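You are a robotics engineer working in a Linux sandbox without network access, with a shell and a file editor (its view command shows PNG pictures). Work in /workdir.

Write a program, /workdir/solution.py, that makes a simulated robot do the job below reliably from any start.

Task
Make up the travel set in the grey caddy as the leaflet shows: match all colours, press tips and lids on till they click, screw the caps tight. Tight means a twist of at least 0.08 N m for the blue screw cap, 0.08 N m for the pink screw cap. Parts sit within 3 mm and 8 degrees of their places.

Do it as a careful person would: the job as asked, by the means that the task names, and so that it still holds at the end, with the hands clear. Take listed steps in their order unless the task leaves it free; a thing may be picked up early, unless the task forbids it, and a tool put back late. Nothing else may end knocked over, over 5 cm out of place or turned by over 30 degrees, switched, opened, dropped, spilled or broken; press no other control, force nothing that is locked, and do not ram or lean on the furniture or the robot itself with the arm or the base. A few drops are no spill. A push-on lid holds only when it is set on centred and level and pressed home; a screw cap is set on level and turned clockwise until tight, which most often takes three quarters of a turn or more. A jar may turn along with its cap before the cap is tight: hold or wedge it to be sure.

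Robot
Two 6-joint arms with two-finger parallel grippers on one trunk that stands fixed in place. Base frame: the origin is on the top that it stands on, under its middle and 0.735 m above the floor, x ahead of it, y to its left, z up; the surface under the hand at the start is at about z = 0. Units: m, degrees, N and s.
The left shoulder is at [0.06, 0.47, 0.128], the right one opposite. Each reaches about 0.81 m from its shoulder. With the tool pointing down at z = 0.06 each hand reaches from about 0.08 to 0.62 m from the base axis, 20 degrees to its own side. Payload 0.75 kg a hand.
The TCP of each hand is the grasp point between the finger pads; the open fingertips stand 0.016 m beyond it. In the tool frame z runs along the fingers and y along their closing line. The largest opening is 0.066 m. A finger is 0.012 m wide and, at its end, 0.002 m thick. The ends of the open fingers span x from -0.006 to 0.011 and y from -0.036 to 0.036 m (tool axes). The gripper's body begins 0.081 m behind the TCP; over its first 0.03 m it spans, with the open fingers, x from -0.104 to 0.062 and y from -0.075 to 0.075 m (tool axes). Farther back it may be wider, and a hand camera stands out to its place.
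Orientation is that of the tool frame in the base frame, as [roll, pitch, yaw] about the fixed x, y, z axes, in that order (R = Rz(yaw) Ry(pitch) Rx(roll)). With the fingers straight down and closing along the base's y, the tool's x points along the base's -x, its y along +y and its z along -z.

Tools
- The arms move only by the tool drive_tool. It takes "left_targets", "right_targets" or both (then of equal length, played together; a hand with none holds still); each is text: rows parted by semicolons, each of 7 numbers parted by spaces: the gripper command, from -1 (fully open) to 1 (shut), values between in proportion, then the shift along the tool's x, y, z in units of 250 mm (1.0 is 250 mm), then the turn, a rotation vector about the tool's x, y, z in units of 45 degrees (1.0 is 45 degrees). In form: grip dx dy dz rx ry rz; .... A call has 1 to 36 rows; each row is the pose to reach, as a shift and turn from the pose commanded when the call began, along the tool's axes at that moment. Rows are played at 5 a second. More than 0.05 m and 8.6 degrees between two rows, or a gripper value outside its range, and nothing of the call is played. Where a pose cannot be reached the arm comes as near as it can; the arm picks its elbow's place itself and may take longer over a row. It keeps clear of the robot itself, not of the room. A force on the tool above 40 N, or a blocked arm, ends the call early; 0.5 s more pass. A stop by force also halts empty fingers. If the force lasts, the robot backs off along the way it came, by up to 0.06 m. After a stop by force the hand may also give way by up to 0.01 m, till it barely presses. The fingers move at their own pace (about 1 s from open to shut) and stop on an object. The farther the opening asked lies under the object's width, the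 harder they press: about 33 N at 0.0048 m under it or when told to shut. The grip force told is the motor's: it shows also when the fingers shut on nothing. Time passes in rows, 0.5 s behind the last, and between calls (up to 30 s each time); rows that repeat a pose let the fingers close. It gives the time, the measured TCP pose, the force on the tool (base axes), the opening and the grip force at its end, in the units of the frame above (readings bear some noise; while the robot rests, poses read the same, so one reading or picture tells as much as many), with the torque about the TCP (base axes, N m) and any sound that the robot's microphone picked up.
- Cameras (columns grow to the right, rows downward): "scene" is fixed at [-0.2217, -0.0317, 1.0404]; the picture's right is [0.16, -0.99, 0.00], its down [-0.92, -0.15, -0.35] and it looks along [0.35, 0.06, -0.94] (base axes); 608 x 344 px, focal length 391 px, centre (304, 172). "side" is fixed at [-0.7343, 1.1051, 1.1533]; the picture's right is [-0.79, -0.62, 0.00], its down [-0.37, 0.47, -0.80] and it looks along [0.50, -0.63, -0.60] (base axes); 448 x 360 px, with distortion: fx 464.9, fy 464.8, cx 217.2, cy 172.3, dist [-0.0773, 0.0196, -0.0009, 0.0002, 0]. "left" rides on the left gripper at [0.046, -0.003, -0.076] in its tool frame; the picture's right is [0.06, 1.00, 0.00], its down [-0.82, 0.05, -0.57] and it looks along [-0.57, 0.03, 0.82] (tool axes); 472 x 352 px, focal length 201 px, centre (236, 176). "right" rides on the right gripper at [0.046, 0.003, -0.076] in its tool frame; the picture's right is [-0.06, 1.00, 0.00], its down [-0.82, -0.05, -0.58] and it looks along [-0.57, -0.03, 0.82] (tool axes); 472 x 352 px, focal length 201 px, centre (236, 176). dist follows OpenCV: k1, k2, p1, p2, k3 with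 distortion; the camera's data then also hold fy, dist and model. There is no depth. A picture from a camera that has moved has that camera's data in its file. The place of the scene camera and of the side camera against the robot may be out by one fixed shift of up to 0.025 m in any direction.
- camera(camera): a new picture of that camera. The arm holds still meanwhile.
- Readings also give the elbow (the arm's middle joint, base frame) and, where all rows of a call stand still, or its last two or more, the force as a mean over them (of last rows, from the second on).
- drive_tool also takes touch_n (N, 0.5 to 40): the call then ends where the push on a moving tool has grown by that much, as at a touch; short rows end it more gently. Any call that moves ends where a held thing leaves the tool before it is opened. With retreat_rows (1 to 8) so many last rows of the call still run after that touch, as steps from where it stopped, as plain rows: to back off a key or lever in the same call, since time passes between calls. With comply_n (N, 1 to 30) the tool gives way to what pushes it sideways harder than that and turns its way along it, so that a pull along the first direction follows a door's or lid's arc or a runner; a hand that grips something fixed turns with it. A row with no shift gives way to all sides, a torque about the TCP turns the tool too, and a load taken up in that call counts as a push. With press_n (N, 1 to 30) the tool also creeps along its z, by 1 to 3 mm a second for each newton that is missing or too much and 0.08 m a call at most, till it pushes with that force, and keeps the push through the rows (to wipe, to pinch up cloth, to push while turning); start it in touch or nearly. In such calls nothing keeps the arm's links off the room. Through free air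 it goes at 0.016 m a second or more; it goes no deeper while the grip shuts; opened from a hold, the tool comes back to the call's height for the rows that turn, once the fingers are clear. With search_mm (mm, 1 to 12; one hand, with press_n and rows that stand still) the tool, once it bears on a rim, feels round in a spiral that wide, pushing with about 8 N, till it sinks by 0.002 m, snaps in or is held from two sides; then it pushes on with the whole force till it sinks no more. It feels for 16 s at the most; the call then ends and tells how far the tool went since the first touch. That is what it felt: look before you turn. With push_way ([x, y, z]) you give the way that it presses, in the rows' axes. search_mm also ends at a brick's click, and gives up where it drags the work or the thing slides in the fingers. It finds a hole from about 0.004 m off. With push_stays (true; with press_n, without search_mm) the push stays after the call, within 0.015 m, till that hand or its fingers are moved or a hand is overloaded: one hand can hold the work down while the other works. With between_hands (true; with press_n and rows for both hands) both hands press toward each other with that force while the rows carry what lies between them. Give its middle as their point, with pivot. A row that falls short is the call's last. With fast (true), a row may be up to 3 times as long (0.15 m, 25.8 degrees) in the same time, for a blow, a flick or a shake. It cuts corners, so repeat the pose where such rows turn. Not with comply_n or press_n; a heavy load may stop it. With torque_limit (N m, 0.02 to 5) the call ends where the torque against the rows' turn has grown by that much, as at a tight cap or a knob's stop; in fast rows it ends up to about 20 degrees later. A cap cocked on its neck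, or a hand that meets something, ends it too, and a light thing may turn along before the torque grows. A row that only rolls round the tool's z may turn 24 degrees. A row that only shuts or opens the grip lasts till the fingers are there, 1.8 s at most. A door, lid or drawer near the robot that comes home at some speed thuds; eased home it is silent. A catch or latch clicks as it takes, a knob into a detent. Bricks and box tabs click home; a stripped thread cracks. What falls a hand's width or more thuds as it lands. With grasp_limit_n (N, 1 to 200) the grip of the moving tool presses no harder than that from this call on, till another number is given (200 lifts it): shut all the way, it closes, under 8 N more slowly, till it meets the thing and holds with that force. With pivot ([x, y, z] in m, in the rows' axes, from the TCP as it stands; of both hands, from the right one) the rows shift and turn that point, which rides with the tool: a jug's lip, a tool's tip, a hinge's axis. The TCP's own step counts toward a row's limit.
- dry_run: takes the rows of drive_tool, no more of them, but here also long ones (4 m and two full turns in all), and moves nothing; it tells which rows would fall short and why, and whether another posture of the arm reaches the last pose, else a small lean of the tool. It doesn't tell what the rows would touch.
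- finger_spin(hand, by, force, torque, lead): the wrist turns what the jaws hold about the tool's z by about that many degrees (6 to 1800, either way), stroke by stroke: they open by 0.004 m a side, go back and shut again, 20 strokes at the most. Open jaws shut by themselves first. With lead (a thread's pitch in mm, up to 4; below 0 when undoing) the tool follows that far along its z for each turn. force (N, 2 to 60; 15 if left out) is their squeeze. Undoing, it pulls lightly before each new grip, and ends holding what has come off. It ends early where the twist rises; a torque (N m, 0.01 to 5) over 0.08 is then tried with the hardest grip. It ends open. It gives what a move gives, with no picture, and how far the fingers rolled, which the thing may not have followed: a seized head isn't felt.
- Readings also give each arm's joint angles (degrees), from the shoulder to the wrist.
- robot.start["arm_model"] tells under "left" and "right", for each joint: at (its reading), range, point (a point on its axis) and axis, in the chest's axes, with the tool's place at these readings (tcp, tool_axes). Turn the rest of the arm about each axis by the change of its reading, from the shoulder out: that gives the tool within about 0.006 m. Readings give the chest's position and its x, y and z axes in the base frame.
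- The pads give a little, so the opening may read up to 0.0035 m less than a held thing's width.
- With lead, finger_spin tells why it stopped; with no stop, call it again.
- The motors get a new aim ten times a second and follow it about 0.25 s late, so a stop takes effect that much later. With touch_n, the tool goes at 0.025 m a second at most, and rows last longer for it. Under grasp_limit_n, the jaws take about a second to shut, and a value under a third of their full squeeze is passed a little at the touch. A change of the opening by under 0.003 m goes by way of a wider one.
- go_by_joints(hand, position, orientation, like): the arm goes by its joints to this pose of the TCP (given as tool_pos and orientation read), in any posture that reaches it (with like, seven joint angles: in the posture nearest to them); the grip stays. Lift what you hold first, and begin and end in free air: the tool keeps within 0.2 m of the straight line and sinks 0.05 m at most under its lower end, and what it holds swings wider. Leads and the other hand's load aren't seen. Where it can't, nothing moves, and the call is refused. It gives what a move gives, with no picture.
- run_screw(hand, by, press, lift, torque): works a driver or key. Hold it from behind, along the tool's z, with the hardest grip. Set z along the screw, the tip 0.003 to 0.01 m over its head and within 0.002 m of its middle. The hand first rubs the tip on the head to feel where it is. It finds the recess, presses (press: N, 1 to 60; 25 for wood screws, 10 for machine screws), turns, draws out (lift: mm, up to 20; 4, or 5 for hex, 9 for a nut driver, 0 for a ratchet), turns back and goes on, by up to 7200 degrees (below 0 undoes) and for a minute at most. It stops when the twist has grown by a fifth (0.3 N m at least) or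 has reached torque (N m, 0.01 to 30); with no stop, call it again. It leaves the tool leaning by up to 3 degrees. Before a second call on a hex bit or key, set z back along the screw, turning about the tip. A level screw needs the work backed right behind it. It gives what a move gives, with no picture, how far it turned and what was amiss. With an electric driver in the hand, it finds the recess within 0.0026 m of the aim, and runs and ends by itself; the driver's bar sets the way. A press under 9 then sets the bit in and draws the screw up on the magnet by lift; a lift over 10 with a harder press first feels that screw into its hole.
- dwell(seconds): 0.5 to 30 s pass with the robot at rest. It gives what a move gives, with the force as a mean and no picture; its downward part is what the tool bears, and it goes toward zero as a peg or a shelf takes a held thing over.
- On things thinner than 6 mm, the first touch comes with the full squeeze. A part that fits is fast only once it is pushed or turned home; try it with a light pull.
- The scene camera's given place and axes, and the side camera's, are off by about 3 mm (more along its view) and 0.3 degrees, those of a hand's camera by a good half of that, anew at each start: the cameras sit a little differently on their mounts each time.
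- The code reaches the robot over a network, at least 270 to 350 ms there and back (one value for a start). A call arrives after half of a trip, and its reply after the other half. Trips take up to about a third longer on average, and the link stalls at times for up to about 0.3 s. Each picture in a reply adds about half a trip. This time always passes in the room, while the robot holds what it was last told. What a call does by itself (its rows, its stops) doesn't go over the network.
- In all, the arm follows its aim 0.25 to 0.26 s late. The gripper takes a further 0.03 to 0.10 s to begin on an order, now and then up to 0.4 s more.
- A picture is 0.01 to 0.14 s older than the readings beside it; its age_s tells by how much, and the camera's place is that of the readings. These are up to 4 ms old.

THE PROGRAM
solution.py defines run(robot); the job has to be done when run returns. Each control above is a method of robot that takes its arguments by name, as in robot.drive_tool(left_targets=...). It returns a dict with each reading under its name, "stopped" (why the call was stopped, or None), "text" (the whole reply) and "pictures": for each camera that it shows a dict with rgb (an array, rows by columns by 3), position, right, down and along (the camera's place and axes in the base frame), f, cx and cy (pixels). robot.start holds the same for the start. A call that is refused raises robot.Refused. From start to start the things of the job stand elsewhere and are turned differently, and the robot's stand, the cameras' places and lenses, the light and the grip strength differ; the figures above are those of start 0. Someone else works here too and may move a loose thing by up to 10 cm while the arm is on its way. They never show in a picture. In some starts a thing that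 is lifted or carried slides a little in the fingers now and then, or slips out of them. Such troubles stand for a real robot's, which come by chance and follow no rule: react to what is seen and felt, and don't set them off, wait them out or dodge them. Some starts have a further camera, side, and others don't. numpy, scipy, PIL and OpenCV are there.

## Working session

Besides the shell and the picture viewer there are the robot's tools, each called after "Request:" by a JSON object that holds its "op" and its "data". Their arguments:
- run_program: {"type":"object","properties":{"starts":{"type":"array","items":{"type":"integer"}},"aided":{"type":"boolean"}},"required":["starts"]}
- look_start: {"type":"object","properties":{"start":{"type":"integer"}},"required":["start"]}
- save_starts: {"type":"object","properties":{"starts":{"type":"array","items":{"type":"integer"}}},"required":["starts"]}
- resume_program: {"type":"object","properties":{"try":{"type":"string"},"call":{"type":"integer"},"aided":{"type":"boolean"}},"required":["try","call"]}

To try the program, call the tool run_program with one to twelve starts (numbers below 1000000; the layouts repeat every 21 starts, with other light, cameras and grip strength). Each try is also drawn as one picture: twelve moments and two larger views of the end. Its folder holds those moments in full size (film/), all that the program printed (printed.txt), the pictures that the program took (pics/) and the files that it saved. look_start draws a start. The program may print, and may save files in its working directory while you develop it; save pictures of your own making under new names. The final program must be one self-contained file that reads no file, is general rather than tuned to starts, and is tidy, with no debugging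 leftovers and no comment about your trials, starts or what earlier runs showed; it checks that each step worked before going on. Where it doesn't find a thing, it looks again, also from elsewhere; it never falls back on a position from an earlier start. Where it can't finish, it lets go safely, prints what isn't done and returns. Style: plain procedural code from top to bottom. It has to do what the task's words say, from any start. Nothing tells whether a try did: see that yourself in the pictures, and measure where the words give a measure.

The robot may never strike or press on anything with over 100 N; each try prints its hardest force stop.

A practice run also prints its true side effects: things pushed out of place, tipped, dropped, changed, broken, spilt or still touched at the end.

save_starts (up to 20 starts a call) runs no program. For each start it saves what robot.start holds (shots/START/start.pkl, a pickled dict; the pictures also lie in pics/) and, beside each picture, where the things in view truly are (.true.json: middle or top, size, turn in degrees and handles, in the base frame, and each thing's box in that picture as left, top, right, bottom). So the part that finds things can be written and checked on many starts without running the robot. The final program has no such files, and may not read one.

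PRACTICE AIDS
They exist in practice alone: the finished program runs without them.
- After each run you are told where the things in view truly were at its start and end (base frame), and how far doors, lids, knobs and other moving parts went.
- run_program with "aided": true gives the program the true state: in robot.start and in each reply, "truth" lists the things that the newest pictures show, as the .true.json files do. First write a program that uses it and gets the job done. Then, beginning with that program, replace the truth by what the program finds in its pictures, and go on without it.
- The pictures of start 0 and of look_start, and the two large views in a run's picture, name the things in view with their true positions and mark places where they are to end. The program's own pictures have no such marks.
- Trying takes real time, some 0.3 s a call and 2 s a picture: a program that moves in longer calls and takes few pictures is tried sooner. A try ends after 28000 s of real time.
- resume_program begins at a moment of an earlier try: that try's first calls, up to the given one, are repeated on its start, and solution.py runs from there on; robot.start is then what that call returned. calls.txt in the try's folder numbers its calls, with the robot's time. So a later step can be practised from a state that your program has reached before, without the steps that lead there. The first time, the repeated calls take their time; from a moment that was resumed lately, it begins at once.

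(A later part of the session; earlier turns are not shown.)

View /workdir/v/a.png

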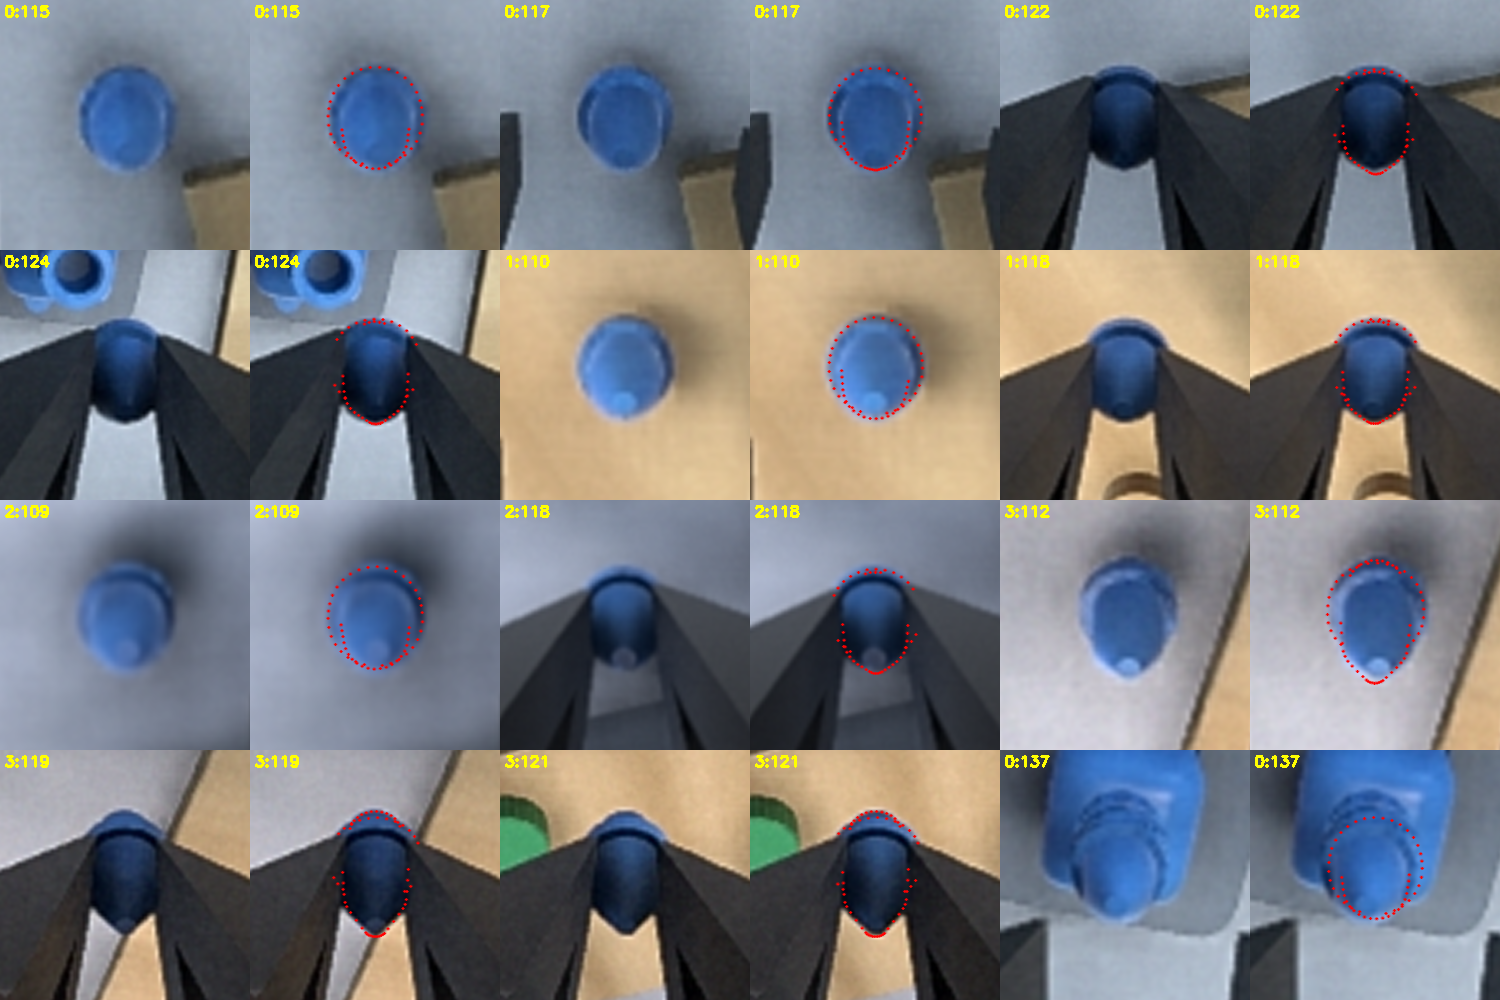

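```bash
cd /workdir && ls && wc -l src/*.py && cat src/1_geom.py src/2_shapes.py
```

```text
__pycache__
build.sh
crop.py
dev
mock.py
mont.py
pics
runs
shots
solution.py
src
start0
t1.py
t10.py
t11.py
t12.py
t13.py
t14.py
t15.py
t16.py
t17.py
t18.py
t19.py
t2.py
t20.py
t21.py
t22.py
t23.py
t24.py
t25.py
t26.py
t27.py
t28.py
t29.py
t3.py
t30.py
t31.py
t32.py
t33.py
t34.py
t35.py
t36.py
t37.py
t38.py
t39.py
t4.py
t40.py
t41.py
t42.py
t43.py
t44.py
t45.py
t46.py
t47.py
t5.py
t50.py
t51.py
t52.py
t53.py
t54.py
t55.py
t56.py
t57.py
t58.py
t59.py
t6.py
t7.py
t8.py
t9.py
truth.py
v
   161 src/1_geom.py
   193 src/2_shapes.py
   289 src/3_move.py
   193 src/4_see.py
   352 src/5_find.py
   182 src/6_plan.py
   570 src/7_handle.py
   156 src/9_run.py
  2096 total
"""Makes up the lens travel set in its caddy.

Poses are 4 x 4 matrices in the base frame, in metres; the tables of shapes are in millimetres.
"""
import cv2
import numpy as np
from scipy.optimize import least_squares
from scipy.spatial.transform import Rotation

MM = 0.001
DEG = np.pi / 180
X, Y, Z = 0, 1, 2
UP = np.array([0, 0, 1.0])


# ---------------------------------------------------------------- poses

def pose(rotation=np.eye(3), position=(0, 0, 0)):
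    rotation, position = np.asarray(rotation, float), np.asarray(position, float)
    result = np.zeros(np.broadcast_shapes(rotation.shape[:-2], position.shape[:-1]) + (4, 4))
    result[..., :3, :3] = rotation
    result[..., :3, 3] = position
    result[..., 3, 3] = 1
    return result


def shift(x=0, y=0, z=0):
    return pose(position=np.stack(np.broadcast_arrays(x, y, z), -1))


def turn(axis, angle):
    result = pose(position=np.zeros(np.shape(angle) + (3,)))
    i, j = (axis + 1) % 3, (axis + 2) % 3
    result[..., i, i] = result[..., j, j] = np.cos(angle)
    result[..., j, i] = np.sin(angle)
    result[..., i, j] = -np.sin(angle)
    return result


def inverse(frame):
    back = np.swapaxes(frame[..., :3, :3], -1, -2)
    return pose(back, -(back @ frame[..., :3, 3:])[..., 0])


def rotated(frame, vectors):
    return np.asarray(vectors, float) @ np.swapaxes(frame[..., :3, :3], -1, -2)


def mapped(frame, points):
    origin = frame[..., :3, 3]
    return rotated(frame, points) + (origin if np.ndim(points) == 1 else origin[..., None, :])


def nudged(frame, step):
    """The frame shifted by step[:3] and turned about its origin by step[3:], in the outer axes."""
    step = np.asarray(step, float)
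    spin = Rotation.from_rotvec(step[..., 3:].reshape(-1, 3)).as_matrix().reshape(step.shape[:-1] + (3, 3))
    return pose(spin @ frame[..., :3, :3], frame[..., :3, 3] + step[..., :3])


def offset(frame, base):
    """The step that nudges base into frame."""
    spin = Rotation.from_matrix(frame[:3, :3] @ base[:3, :3].T).as_rotvec()
    return np.r_[frame[:3, 3] - base[:3, 3], spin]


def length(vectors):
    return np.linalg.norm(vectors, axis=-1)


def unit(vectors):
    return vectors / (length(vectors)[..., None] + 1e-12)


def lean(frame):
    return np.arccos(np.clip(frame[..., 2, 2], -1, 1))


def heading(frame):
    return np.arctan2(frame[..., 1, 0] - frame[..., 0, 1], frame[..., 0, 0] + frame[..., 1, 1])


def raised(frame, height):
    return shift(z=height) @ frame


def upright(frame):
    return pose(position=frame[:3, 3]) @ turn(Z, heading(frame))


def pointing_down(x, y, z, yaw, pitch=0, roll=0):
    return shift(x, y, z) @ turn(Z, yaw * DEG) @ turn(Y, pitch * DEG) @ turn(X, roll * DEG) @ turn(Y, np.pi)


# ---------------------------------------------------------------- arms

HANDS = ('left', 'right')
SIDE = {'left': 1.0, 'right': -1.0}
SHOULDER = {hand: np.array([0.06, 0.47 * SIDE[hand], 0.128]) for hand in HANDS}
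ELBOW, FOREARM, HAND_LENGTH = (0.05955, 0.3), 0.3, 0.1998
JOINT_RANGE = np.array([[-170, -95, 14, -120, 10, -171], [170, 66, 172, 120, 123, 171]]) * DEG
TOOL_SKEW = -0.0008


def links(hand, q):
    """Frames of the upper arm, forearm, forearm end, wrist and tool."""
    q, sense = np.asarray(q, float), -SIDE[hand]
    upper = shift(*SHOULDER[hand]) @ turn(Z, sense * q[..., 0]) @ turn(Y, q[..., 1])
    fore = upper @ shift(ELBOW[0], 0, ELBOW[1]) @ turn(Y, q[..., 2])
    end = fore @ shift(z=FOREARM) @ turn(Z, sense * q[..., 3])
    wrist = end @ turn(Y, q[..., 4])
    tool = wrist @ turn(Z, sense * (q[..., 5] - TOOL_SKEW)) @ shift(z=HAND_LENGTH) @ turn(Y, TOOL_SKEW)
    return upper, fore, end, wrist, tool


def forward(hand, q):
    return links(hand, q)[4]


def backward(hand, tool):
    """Joint angles for a tool pose; NaN where it is out of reach."""
    sense = -SIDE[hand]
    wrist = tool @ turn(Y, -TOOL_SKEW) @ shift(z=-HAND_LENGTH)
    at = wrist[..., :3, 3] - SHOULDER[hand]
    bearing, radius = np.arctan2(at[..., 1], at[..., 0]), length(at[..., :2])
    upper, crook = np.hypot(*ELBOW), np.arctan2(*ELBOW)
    cosine = (length(at) ** 2 - upper ** 2 - FOREARM ** 2) / (2 * upper * FOREARM)
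    bend = np.arccos(np.where(abs(cosine) <= 1, cosine, np.nan))
    q1 = np.arctan2(radius, at[..., 2]) - np.arctan2(FOREARM * np.sin(bend), upper + FOREARM * cosine) - crook
    rest = inverse(turn(Z, bearing) @ turn(Y, q1 + bend + crook)) @ wrist
    return np.stack([sense * bearing, q1, bend + crook, sense * np.arctan2(rest[..., 1, 2], rest[..., 0, 2]),
                     lean(rest), sense * np.arctan2(rest[..., 2, 1], -rest[..., 2, 0]) + TOOL_SKEW], -1)


def within_range(q, spare=0.0):
    return np.all((q >= JOINT_RANGE[0] + spare) & (q <= JOINT_RANGE[1] - spare), -1)


def joint_axes(hand, q):
    """Axis of each joint and a point on it."""
    upper, fore, end, wrist, _ = links(hand, q)
    sense = -SIDE[hand]
    axes = [np.broadcast_to([0, 0, sense], upper.shape[:-2] + (3,)), upper[..., :3, 1], fore[..., :3, 1],
            sense * fore[..., :3, 2], wrist[..., :3, 1], sense * wrist[..., :3, 2]]
    return np.stack(axes, -2), np.stack([f[..., :3, 3] for f in (upper, upper, fore, end, end, end)], -2)


def jacobian(hand, q, point):
    axes, origins = joint_axes(hand, q)
    return np.vstack([np.cross(axes, point - origins).T, axes.T])


def weight_torques(hand, q):
    upper, fore, _, wrist, tool = links(hand, q)
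    axes, origins = joint_axes(hand, q)
    torques = np.zeros(np.shape(q))
    for mass, frame, centre, last in ((0.8, upper, (0.04, 0, 0.204), 1), (0.74, fore, (0, 0, 0.18), 2),
                                      (0.12, wrist, (0, 0, 0.045), 4), (0.68, tool, (-0.02, 0, -0.1), 5)):
        moments = np.cross(mapped(frame, centre)[..., None, :] - origins, [0, 0, -9.81 * mass])
        torques += (moments * axes).sum(-1) * (np.arange(6) <= last)
    return torques


# ---------------------------------------------------------------- shapes

# How an edge shows: the mix of red, green and blue that is higher on its inner side (none: any step in brightness).
EDGE_MIX = {'blue': (-1, 0, 1), 'pink': (0.8, -1.2, 0.4), 'green': (-0.7, 1.2, -0.5), 'yellow': (0.5, 0.6, -1.1),
            'wood': (1, 0, -1), 'white': (0.3, 0.3, 0.4), 'dark': (-0.35, -0.35, -0.35), 'any': (0, 0, 0)}


def piece(profile, colour=None, core=(0, 0), at=(0, 0), marks=None, solid=True, hull=True):
    """A body swept round a rounded rectangle, whose straight sides have the half lengths core.

    The profile lists (corner radius, height[, share of the core]), outward along the bottom, up, and inward over
    the top. Its outline shows in colour; marks tells how the rims at some points of the profile show.
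    """
    profile = np.array([(*point, 1)[:3] for point in profile], float)
    marks = marks or {}
    blocks = [(*at, *np.multiply(core, max(a[2], b[2]) if a[2] == b[2] else (a[2] + b[2]) / 2), a[0], b[0], a[1], b[1])
              for a, b in zip(profile, profile[1:]) if solid and b[1] > a[1]]
    if not colour and not marks:
        return {'blocks': np.reshape(blocks, (-1, 8)) * MM}
    spacing = max(3.0, max(core) / 9)
    rings, ring_marks = [], []
    for k, (a, b) in enumerate(zip(profile, profile[1:])):
        span = np.hypot(b[0] - a[0] + (b[2] - a[2]) * max(core), b[1] - a[1])
        cuts = int(np.ceil(span / spacing)) if colour else 1
        rings += [a + (b - a) * i / cuts for i in range(cuts)]
        ring_marks += [marks.get(k, '')] + [''] * (cuts - 1)
    rings = np.array(rings + [profile[-1]])
    arc = 4 if max(core) else 8 if profile[:, 0].max() > 4.5 else 4
    anchors, rays = [], []
    for quarter, signs in enumerate(((1, 1), (-1, 1), (-1, -1), (1, -1))):
        corner, following = np.multiply(core, signs), np.multiply(core, (-signs[1], signs[0]))
        cuts = int(np.ceil(length(following - corner) / spacing))
        anchors += [corner] * arc + [corner + (following - corner) * i / cuts for i in range(cuts)]
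        rays += [(quarter + i / arc) * np.pi / 2 for i in range(arc)] + [(quarter + 1) * np.pi / 2] * cuts
    rays = np.stack([np.cos(rays), np.sin(rays), np.zeros(len(rays))], -1)
    grid = np.c_[anchors, np.zeros(len(rays))] * rings[:, 2, None, None] + rays * rings[:, 0, None, None] * (1 + 0.2 / arc ** 2)
    grid = (grid + np.c_[np.tile(at, (len(rings), 1)), rings[:, 1]][:, None]) * MM
    ahead = np.roll(grid, -1, 1)
    areas = np.cross(ahead[1:] - grid[:-1], grid[1:] - ahead[:-1]) / 2
    normals = unit(areas)
    count, outlined = len(rays), bool(colour and hull)
    rim_mix = np.repeat(np.array([EDGE_MIX[mark or colour or 'any'] for mark in ring_marks[1:]], float)[:, None], count, 1)
    rim_convex = (normals[:-1] * unit(grid[2:] - grid[1:-1])).sum(-1) < -0.02
    rim_rule = np.where(np.array(ring_marks[1:])[:, None] != '', 2, rim_convex * outlined)
    before = np.roll(normals, 1, 1)
    side_rule = ((before * unit((ahead - grid)[1:] + (ahead - grid)[:-1])).sum(-1) < -0.02) * outlined
    rims = [(grid + ahead)[1:-1] / 2, (ahead - grid)[1:-1], normals[:-1], normals[1:],
            np.broadcast_to(rays, rim_mix.shape), rim_mix, rim_rule[..., None]]
    sides = [(grid[1:] + grid[:-1]) / 2, grid[1:] - grid[:-1], normals, before, normals,
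             np.broadcast_to(EDGE_MIX[colour or 'any'], normals.shape), side_rule[..., None]]
    edges = np.vstack([np.concatenate(columns, -1).reshape(-1, 19) for columns in (rims, sides)])
    edges = edges[(edges[:, 18] > 0) & (length(edges[:, 3:6]) > 1e-5)]
    skin = np.concatenate([(grid[1:] + grid[:-1] + ahead[1:] + ahead[:-1]) / 4, areas], -1).reshape(-1, 6)
    return {'blocks': np.reshape(blocks, (-1, 8)) * MM, 'edges': edges, 'colour': colour, 'points': grid.reshape(-1, 3),
            'skin': skin[length(skin[:, 3:]) > 1e-9]}


def slab(width, depth, bottom, top, radius=0.5, at=(0, 0), **looks):
    return piece([(0, bottom, 0), (radius, bottom), (radius, top), (0, top, 0)],
                 core=(width / 2 - radius, depth / 2 - radius), at=at, **looks)


def post(radius, bottom, top, at=(0, 0), **looks):
    return slab(2 * radius, 2 * radius, bottom, top, radius, at, **looks)


def patch(width, depth, radius, height, at, mark):
    """A painted patch, or the mouth of a pocket, on a level face."""
    return piece([(radius + 0.4, height), (radius, height), (radius - 0.4, height)],
                 core=(width / 2 - radius, depth / 2 - radius), at=at, marks={1: mark}, solid=False)


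def shape(*pieces):
    """Blocks (what is solid), edges (what a fit follows), skin (what shows in its colour) and hull (outermost points) of a thing."""
    blocks = np.vstack([p['blocks'] for p in pieces])
    reach = blocks[:, 2:4] + blocks[:, 4:6].max(1, keepdims=True)
    low = np.r_[(blocks[:, :2] - reach).min(0), blocks[:, 6].min()]
    high = np.r_[(blocks[:, :2] + reach).max(0), blocks[:, 7].max()]
    result = {'blocks': blocks, 'centre': (low + high) / 2, 'half': (high - low) / 2,
              'edges': np.vstack([p.get('edges', np.zeros((0, 19))) for p in pieces])}
    for coloured in (p for p in pieces if p.get('colour') not in (None, 'any')):
        total = np.cumsum(length(coloured['skin'][:, 3:]))
        picks = coloured['skin'][np.searchsorted(total, np.sort(np.arange(1, 241) * 0.6180339 % 1) * total[-1])]
        points = np.vstack([p['points'] for p in pieces if 'points' in p])
        extremes = (points @ np.random.default_rng(0).normal(0, 1, (3, 200))).argmax(0)
        result.update(colour=coloured['colour'], skin=np.c_[picks[:, :3], unit(picks[:, 3:]) * total[-1] / len(picks)],
                      hull=np.vstack([points[np.unique(extremes)], picks[::5, :3]]))
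    return result


CADDY_TOP, BOARD_TOP = 28, 8
POCKETS = {'blue bottle': (-56, 24), 'pink bottle': (-2, 24), 'case': (-29, -26), 'mirror': (52, 26),
           'applicator': (52, -24)}
DOTS = {'blue': (-56, 45, 4), 'pink': (-2, 45, 4), 'white': (-71, -26, 3.5), 'green': (13, -26, 3.5)}
WELLS = {'green lid': (18, 0), 'white lid': (-18, 0)}
RING = [(11.9, 8), (11.8, 8), (11.8, 17), (10, 17), (10, 8), (9.9, 8)]

SHAPES = {
    'table': shape(slab(3000, 3000, -100, 0)),
    'wall': shape(slab(3000, 200, 0, 1500)),
    'mast foot': shape(post(52, 0, 36), post(43, 36, 75), post(30, 75, 112)),
    'mast': shape(post(26, 0, 490), post(95, 520, 690, (75, 0))),
    'left base': shape(slab(228, 216, 0, 84, 97, (-3, 0)), post(53, 84, 165), slab(220, 190, 0, 84, 70, (-90, 0))),
    'leaflet': shape(slab(424, 304, -160, 0, at=(0, 150), marks={2: 'any'}),
                     slab(112, 69, -0.1, 0, 5, at=(102, 49.5), colour='dark')),
    'caddy': shape(slab(170, 104, 0, CADDY_TOP, 8, marks={2: 'any'}),
                   patch(26.7, 26.7, 2, CADDY_TOP, POCKETS['blue bottle'], 'dark'),
                   patch(26.7, 26.7, 2, CADDY_TOP, POCKETS['pink bottle'], 'dark'),
                   patch(71, 33, 2, CADDY_TOP, POCKETS['case'], 'dark'),
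                   patch(48.8, 4.7, 1, CADDY_TOP, POCKETS['mirror'], 'dark'),
                   patch(13, 13, 6.5, CADDY_TOP, POCKETS['applicator'], 'dark'),
                   *[patch(2 * r, 2 * r, r, CADDY_TOP, (x, y), colour) for colour, (x, y, r) in DOTS.items()]),
    'left board': shape(slab(190, 200, 0, BOARD_TOP, colour='wood'), post(9, 8, 20, (0, 65)),
                        post(9, 8, 14, (0, 0)), post(9, 8, 14, (0, -65))),
    'right board': shape(slab(170, 200, 0, BOARD_TOP, colour='wood'), slab(52, 16, 8, 22, at=(0, 66)),
                         slab(10, 25, 8, 13, at=(8, -64)), slab(10, 25, 8, 13, at=(-36, -64))),
    'case': shape(slab(70, 32, 0, 8, 6, marks={2: 'white'}), piece(RING, 'green', at=WELLS['green lid'], marks={1: 'green', 4: 'pink'}),
                  piece(RING, at=WELLS['white lid'], marks={2: 'white', 3: 'dark'})),
    'green lid': shape(post(14.5, 0, 11.5, colour='green')),
    'white lid': shape(post(14.5, 0, 11.5, colour='any', marks={2: 'white'}), piece([(14.5, 11.5), (0, 11.5)], 'white', hull=False)),
    'mirror': shape(slab(48, 4, 0, 58, colour='dark')),
    'applicator': shape(piece([(0, 0), (5.95, 0), (5.95, 43.2), (2.8, 50), (2.8, 55), (5.6, 60), (0, 60)], 'yellow')),
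}
SHAPES['right base'] = SHAPES['left base']
for _colour in ('blue', 'pink'):
    SHAPES[_colour + ' bottle'] = shape(
        piece([(0, 0, 0), (3.9, 0), (4.9, 1), (4.9, 46.3), (7.8, 54, 0), (7.8, 66, 0), (4.6, 66, 0), (4.6, 62, 0)], _colour,
              core=(8, 8), marks={6: 'dark'}))
    SHAPES[_colour + ' tip'] = shape(
        piece([(0, 0), (3.6, 0), (4.3, 1), (4.3, 7), (7.1, 7), (7.1, 9.5), (5.2, 9.5), (4.6, 17.5), (1.6, 24), (0, 24)], _colour))
    SHAPES[_colour + ' cap'] = shape(piece([(8.5, 3), (8.5, 0), (11.4, 0), (11.4, 30.7), (0, 30.7)], _colour, marks={1: 'dark'}))

FURNITURE = {
    'table': pose(), 'wall': shift(0, -0.695, 0), 'mast foot': pose(), 'mast': shift(0, 0, 0.105) @ turn(Y, -19 * DEG),
    'left base': shift(*SHOULDER['left'][:2], 0), 'right base': shift(*SHOULDER['right'][:2], 0),
}
LEAFLET_PANEL = shift(0, -0.0965, 0) @ turn(X, 62 * DEG)

# Where things stand now.
place = {}


def depth_outside(name, frame, points):
    """Signed distance of the points from a thing's blocks."""
    blocks = SHAPES[name]['blocks']
    local = mapped(inverse(frame), points)[..., None, :]
    dx, dy = (abs(local[..., k] - blocks[:, k]) - blocks[:, 2 + k] for k in (X, Y))
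    up = np.clip((local[..., Z] - blocks[:, 6]) / (blocks[:, 7] - blocks[:, 6]), 0, 1)
    side = np.hypot(np.maximum(dx, 0), np.maximum(dy, 0)) + np.minimum(np.maximum(dx, dy), 0)
    side -= blocks[:, 4] + (blocks[:, 5] - blocks[:, 4]) * up
    dz = np.maximum(blocks[:, 6] - local[..., Z], local[..., Z] - blocks[:, 7])
    return (np.hypot(np.maximum(side, 0), np.maximum(dz, 0)) + np.minimum(np.maximum(side, dz), 0)).min(-1)


def distance(points, things, limit):
    """Distance of the points from the nearest of the things, up to the limit."""
    flat = points.reshape(-1, 3)
    result = np.full(len(flat), limit)
    low, high = flat.min(0, initial=9), flat.max(0, initial=-9)
    for name, frame in things.items():
        middle = mapped(frame, SHAPES[name]['centre'])
        half = abs(frame[:3, :3]) @ SHAPES[name]['half'] + limit
        if (middle - half > high).any() or (middle + half < low).any():
            continue
        near = np.flatnonzero(abs(flat[:, Z] - middle[Z]) < half[Z])
        near = near[(abs(flat[near, Y] - middle[Y]) < half[Y]) & (abs(flat[near, X] - middle[X]) < half[X])]
        result[near] = np.minimum(result[near], depth_outside(name, frame, flat[near]))
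    return result.reshape(points.shape[:-1])


def all_but(*names):
    return {name: frame for name, frame in place.items() if name not in names}


def finger_balls():
    """Balls (x, y beyond the pad, z, radius) that fill one finger."""
    balls = [(x, 20, -70, 14) for x in (-9, 9)]
    for back in (1, 4, 8, 13, 20, 28, 38, 50, 61):
        inner, outer = 0.09 * back, np.interp(back, (0, 10, 31, 50, 66), (2, 6.5, 15, 19, 21))
        radius = (outer - inner) / 2
        balls += [(x, inner + radius, 16 - back, radius)
                  for x in np.linspace(-2.5 - 0.36 * back + radius, 7.5 + 0.38 * back - radius, 4)]
    return np.array(balls) * MM


FINGER_BALLS = finger_balls()
HAND_BALLS = np.array([(x, y, -92, 16) for x in (-9, 9) for y in (-63, -42, -21, 0, 21, 42, 63)]
                      + [(x, y, z, 23) for x, z in ((-86, -116), (-66, -126)) for y in (-9, 9)]
                      + [(48, 0, -78, 16), (-42, 0, -130, 18), (-6, 0, -120, 36), (0, 0, -160, 40), (0, 0, -200, 42)]) * MM
UPPER_BALLS = np.array([(0, 0, z, 32) for z in (80, 130, 180, 230)] + [(x, y, 298, 42) for x in (10, 60) for y in (-24, 24)]) * MM
FORE_BALLS = np.array([(0, 0, z, 42) for z in (50, 100, 150, 200, 250)]) * MM
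```

```bash
cd /workdir && cat src/3_move.py
```

```text
# ---------------------------------------------------------------- moving

OPEN = 0.066
# The fingers and what they hold cross the table above this height, clear of any part.
SAFE_HEIGHT = 0.105
STIFFNESS = np.array([43, 250, 230, 10, 55, 10.0])
FRICTION_BAND = np.array([0.3, 0.6, 0.38, 0.12, 0.12, 0.4]) * DEG
FLEX = np.array([0, -0.01, -0.06, -0.17, -0.17, 0]) * DEG

# Per hand: q (joints as read), aim (joints as commanded), width, error and flex (true joints less those read),
# base (the arm's shift on its stand), mount (the camera on the tool), part (what it holds) and hold (that part's pose in the tool frame).
arms = {}
session = {}


class Trouble(Exception):
    """A step cannot go on as planned."""


def true_joints(hand, q):
    return q + arms[hand]['error'] + arms[hand]['flex'] * weight_torques(hand, q)


def tool_pose(hand, q=None):
    return arms[hand]['base'] @ forward(hand, true_joints(hand, arms[hand]['q'] if q is None else q))


def joints_for(hand, tool):
    """The readings at which the tool truly has this pose."""
    q = backward(hand, inverse(arms[hand]['base']) @ tool) - arms[hand]['error']
    return q - arms[hand]['flex'] * weight_torques(hand, q)


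def read_pose(reply, hand):
    return pose(Rotation.from_euler('xyz', reply[hand + '_orientation'], degrees=True).as_matrix(), reply[hand + '_tool_pos'])


def listen(reply):
    session['heard'] += ''.join(line for line in reply['text'].splitlines() if line.startswith('heard'))
    return reply


def note(reply):
    for hand in HANDS:
        arm = arms[hand]
        q = backward(hand, read_pose(reply, hand))
        coarse = np.delete(reply[hand + '_joint angles'], 2) * DEG
        arm['q'] = q if (abs(q - coarse) < 2 * DEG).all() else coarse
        arm['width'], arm['push'] = reply[hand + '_grip_width'], reply[hand + '_ft_force'][Z]
        arm['twist'] = -read_pose(reply, hand)[:3, Z] @ reply[hand + '_torque']
        arm['sure'] &= not reply['stopped']
        if arm['part']:
            place[arm['part']] = tool_pose(hand) @ arm['hold']
    return listen(reply)


def resting_aim(hand, q, way):
    """The command that brings the soft joints to rest at q when they come along the given way."""
    sag = (np.array([0, -0.7, 0.55, 0, 0, 0]) + [0, 0.235, 0, 0, 0, 0] * weight_torques(hand, q)) * DEG
    return q - sag + arms[hand]['bias'] + FRICTION_BAND * np.clip(way / (0.03 * DEG), -1, 1)


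def renew_aim(hand):
    """Rows count from the commanded pose; where that is not surely known, it is set anew."""
    arm = arms[hand]
    arm['bias'] = np.zeros(6)
    arm['aim'] = resting_aim(hand, arm['q'], 0)
    tool = forward(hand, arm['aim'])
    try:
        note(session['robot'].go_by_joints(hand=hand, position=tool[:3, 3].tolist(), like=np.insert(arm['q'] / DEG, 2, 0).tolist(),
                                           orientation=Rotation.from_matrix(tool[:3, :3]).as_euler('xyz', degrees=True).tolist()))
        arm['sure'] = True
    except session['robot'].Refused:
        pass


def as_rows(hand, start, aims, openings):
    steps = inverse(forward(hand, start)) @ forward(hand, aims)
    grips = np.clip(1 - 2 * np.broadcast_to(openings, len(aims)) / OPEN, -1, 1)
    rows = np.c_[grips, steps[:, :3, 3] / 0.25, Rotation.from_matrix(steps[:, :3, :3]).as_rotvec(degrees=True) / 45]
    return ';'.join(' '.join('%.6f' % value for value in row) for row in rows)


def holding(hand):
    return arms[hand]['width'] > 0.4 * arms[hand]['grip']


def play(hand, aims, opening=None, fast=False):
    """Drives the hand through these commands, one a row where the steps allow it."""
    arm = arms[hand]
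    if opening is not None:
        arm['opening'] = opening
    if not within_range(np.array(aims), -2 * DEG).all() or abs(np.diff([arm['aim'], *aims], axis=0)).max() > 60 * DEG:
        raise Trouble('the %s arm cannot reach there' % hand)
    stride, swing = (0.13, 24 * DEG) if fast else (0.04, 8.2 * DEG)
    rows = []
    for last, aim in zip([arm['aim'], *aims], aims):
        step = offset(forward(hand, aim), forward(hand, last))
        rows += list(np.linspace(last, aim, 2 + int(max(length(step[:3]) / stride, length(step[3:]) / swing)))[1:])
    for first in range(0, len(rows), 36):
        batch = np.array(rows[first:first + 36])
        try:
            reply = note(session['robot'].drive_tool(**{hand + '_targets': as_rows(hand, arm['aim'], batch, arm['opening'])}, fast=fast))
        except session['robot'].Refused as refusal:
            raise Trouble('the %s arm refused a move: %s' % (hand, refusal))
        arm['aim'] = batch[-1]
        if reply['stopped'] or 'out of reach' in reply['text']:
            arm.update(aim=resting_aim(hand, arm['q'], 0), sure=False)
            raise Trouble('the %s arm was stopped: %s' % (hand, reply['stopped'] or 'out of reach'))
        if arm['part'] and not holding(hand):
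            raise Trouble('the %s has slipped out' % arm['part'])


def stay(hand, opening=None):
    play(hand, [arms[hand]['aim']], opening)


def rows_along(hand, corners, stride, swing):
    """Commands along straight joint moves, with the tool's steps under stride and swing, easing into each corner."""
    aims = []
    for a, b in zip(corners, corners[1:]):
        share = np.linspace(0, 1, 41)
        tools = forward(hand, a + (b - a) * share[:, None])
        turns = Rotation.from_matrix(np.swapaxes(tools[:-1, :3, :3], 1, 2) @ tools[1:, :3, :3]).magnitude()
        effort = np.maximum(length(np.diff(tools[:, :3, 3], axis=0)) / stride, turns / swing)
        effort = np.r_[0, np.cumsum(np.maximum(effort, abs(b - a).max() / 40 / (1.5 * swing)) + 1e-9)]
        count = int(np.ceil(effort[-1] + 0.2))
        marks = np.r_[np.arange(1, count + 1) / count * max(effort[-1] - 0.2, 0.8 * effort[-1]), effort[-1]]
        aims += list(a + (b - a) * np.interp(marks, effort, share)[:, None])
    return aims


def body_balls(hand, q, opening):
    """Centres and radii of balls that fill the arm at these joint angles; the fingers' come first."""
    upper, fore, _, _, tool = links(hand, q)
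    finger = FINGER_BALLS + [0, opening / 2, 0, 0]
    groups = ((tool, np.vstack([finger, finger * [1, -1, 1, 1], HAND_BALLS])), (fore, FORE_BALLS), (upper, UPPER_BALLS))
    return (np.concatenate([mapped(frame, balls[:, :3]) for frame, balls in groups], -2),
            np.concatenate([balls[:, 3] for _, balls in groups]))


def other_hand(hand):
    return HANDS[1 - HANDS.index(hand)]


def clearance(hand, q, opening, things, load=None, limit=0.03):
    """Least gap, up to the limit, that the arm and its load (name, pose in the tool) leave to the things at each row of q."""
    q = np.atleast_2d(q)
    centres, radii = body_balls(hand, true_joints(hand, q), opening)
    centres, small = centres + arms[hand]['base'][:3, 3], radii < 0.02
    others = {name: frame for name, frame in things.items() if name != hand + ' base'}
    gaps = [distance(centres[:, group], others, limit + radii[group].max()) - radii[group] for group in (small, ~small)]
    if load:
        gaps.append(distance(mapped(tool_pose(hand, q) @ load[1], SHAPES[load[0]]['hull']), others, limit))
    return np.minimum(np.hstack(gaps).min(1), limit)


def self_clearance(hand, q, opening, other_q, limit=0.03):
    """The same for the arm's own base and upper arm and for the other arm, which the robot shuns by its own readings."""
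    centres, radii = body_balls(hand, np.atleast_2d(q), opening)
    far_centres, far_radii = body_balls(other_hand(hand), other_q, OPEN)
    own, on_hand = hand + ' base', 2 * len(FINGER_BALLS) + len(HAND_BALLS)
    big, far_big, bulk = radii > 0.007, far_radii > 0.007, slice(on_hand - len(HAND_BALLS), on_hand - 2)
    gaps = [distance(centres[:, :on_hand], {own: place[own]}, limit + 0.045) - radii[:on_hand] + 0.003,
            (length(centres[:, big, None] - far_centres[far_big]) - far_radii[far_big]).min(-1) - radii[big] - 0.02,
            (length(centres[:, bulk, None] - centres[:, None, -len(UPPER_BALLS):]) - UPPER_BALLS[:, 3]).min(-1) - radii[bulk]]
    return np.minimum(np.hstack(gaps).min(1), limit)


def load_of(hand):
    return (arms[hand]['part'], arms[hand]['hold']) if arms[hand]['part'] else None


def plan_path(hand, start, goal, opening):
    """Corners of a free way in joint space, or None."""
    load, things, other_q = load_of(hand), all_but(arms[hand]['part']), arms[other_hand(hand)]['q']
    ends = np.array([start, goal])
    end_points = tool_pose(hand, ends)[:, :3, 3]

    def gaps(q):
        return np.array([clearance(hand, q, opening, things, load), self_clearance(hand, q, opening, other_q),
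                         clearance(hand, q, opening, {'table': shift(z=SAFE_HEIGHT - 0.03)}, load)])

    end_gaps = gaps(ends)
    if end_gaps[:2, 1].min() < 0:
        return None

    def free(a, b, margin):
        count = int(np.ceil((abs(b - a) * [0.5, 0.55, 0.45, 0.25, 0.25, 0.12]).sum() / 0.015)) + 1
        q = np.linspace(a, b, count + 1)
        away = length(tool_pose(hand, q)[:, None, :3, 3] - end_points)
        return (gaps(q) >= np.minimum(margin, (end_gaps[:, None] - 0.003 + 0.12 * away).min(-1))).all()

    def lifted(q, rise, back=0.0):
        tool = tool_pose(hand, q)
        inward = unit(SHOULDER[hand] - tool[:3, 3]) * [1, 1, 0]
        return joints_for(hand, shift(*(inward * back + [0, 0, rise])) @ tool)

    if free(start, goal, 0.025):
        return [start, goal]
    middle = (start + goal) / 2
    routes = [[lifted(middle, rise, back)] for rise, back in ((0.05, 0), (0.1, 0.03))]
    for height, back in ((0.13, 0), (0.17, 0.02), (0.22, 0.05)):
        routes.append([lifted(q, height - point[Z], back) for q, point in zip(ends, end_points) if point[Z] < height])
    rng = np.random.default_rng(0)
    for _ in range(60):
        first, second = rng.uniform(0.03, 0.14, 2)
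        via = start + (goal - start) * rng.uniform(0, 1, 6) + rng.normal(0, 10 * DEG, 6) * [1, 1, 1, 0, 1, 1]
        routes.append([lifted(start, first, rng.uniform(0, 0.05))] * rng.integers(2) + [lifted(via, rng.uniform(0, 0.12))]
                      + [lifted(goal, second, rng.uniform(0, 0.05))] * rng.integers(2))
    for margin, some in ((0.02, routes[:20]), (0.01, routes)):
        for vias in some:
            corners = [start] + vias + [goal]
            if vias and within_range(np.array(vias)).all() and all(free(a, b, margin) for a, b in zip(corners, corners[1:])):
                return corners
    return None


def travel(hand, goal, opening=None):
    """Goes to these joint readings by a free way."""
    arm = arms[hand]
    if not arm['sure']:
        renew_aim(hand)
    width = arm['width'] if opening is None else max(opening, arm['width'])
    corners = plan_path(hand, arm['q'], goal, width) if within_range(goal) else None
    if corners is None:
        raise Trouble('there is no free way for the %s arm' % hand)
    arm['bias'] = np.zeros(6)
    aims = [arm['aim']] + [resting_aim(hand, b, b - a) for a, b in zip(corners, corners[1:])]
    play(hand, rows_along(hand, aims, 0.06 if arm['part'] else 0.075, 19 * DEG) + aims[-1:], opening, fast=True)
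    arm['sure'] &= bool((abs(arm['q'] - goal) < 2.5 * DEG).all())


def follow(hand, q, opening=None, free=True):
    """Takes the joints through these readings; in free air it learns from where they come to rest."""
    arm = arms[hand]
    start = arm['q']
    ways = np.diff(np.vstack([start, q]), axis=0) * len(q)
    aims = list(resting_aim(hand, q, ways))
    arm['target'] = q[-1]
    play(hand, aims + aims[-1:], opening)
    if free:
        moved = (abs(ways[-1]) > 0.03 * DEG) & (abs(q[-1] - arm['q']) < 1.5 * DEG)
        arm['bias'] = arm['bias'] + 0.55 * moved * (q[-1] - arm['q'])


def glide(hand, goal, speed=0.06, opening=None, free=True):
    """Moves the tool straight to the goal."""
    start = tool_pose(hand)
    step = offset(goal, start)
    count = int(np.ceil(max(length(step[:3]) / (0.2 * speed), length(step[3:]) / (5 * DEG), 1)))
    q = joints_for(hand, nudged(start, step * np.linspace(0, 1, count + 1)[:, None]))
    follow(hand, arms[hand]['q'] + q[1:] - q[0], opening, free)


def trim(hand, goal, point, tolerance, tries=4):
    """Brings a point that rides with the tool (in the tool frame) close to its place at the goal."""
    for _ in range(tries):
        tool = tool_pose(hand)
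        miss = mapped(goal, point) - mapped(tool, point)
        dbg('    trim', miss / MM, offset(goal, tool)[3:] / DEG)
        if length(miss * [1, 1, 0.5]) < tolerance and length(offset(goal, tool)[3:]) < 1.3 * DEG or arms[hand]['push'] > 9:
            break
        glide(hand, goal, 0.04)


def bear(hand, frame, force, rows):
    """Takes the held part toward this pose, and so far beyond that it pushes there with the force."""
    arm = arms[hand]
    q = joints_for(hand, frame @ inverse(arm['hold']))
    q = q + jacobian(hand, arm['q'], frame[:3, 3])[:3].T @ force / STIFFNESS
    aims = resting_aim(hand, np.linspace(arm['target'], q, rows + 1)[[*range(1, rows + 1), rows]], 3 * (q - arm['target']) / rows)
    arm['target'] = q
    play(hand, aims)


def home(hand):
    return joints_for(hand, pointing_down(0.27, 0.40 * SIDE[hand], 0.2, -20 * SIDE[hand]))


def parked(hand):
    return length(tool_pose(hand)[:3, 3] - tool_pose(hand, home(hand))[:3, 3]) < 0.05


def park(hand):
    if not parked(hand):
        travel(hand, home(hand))
```

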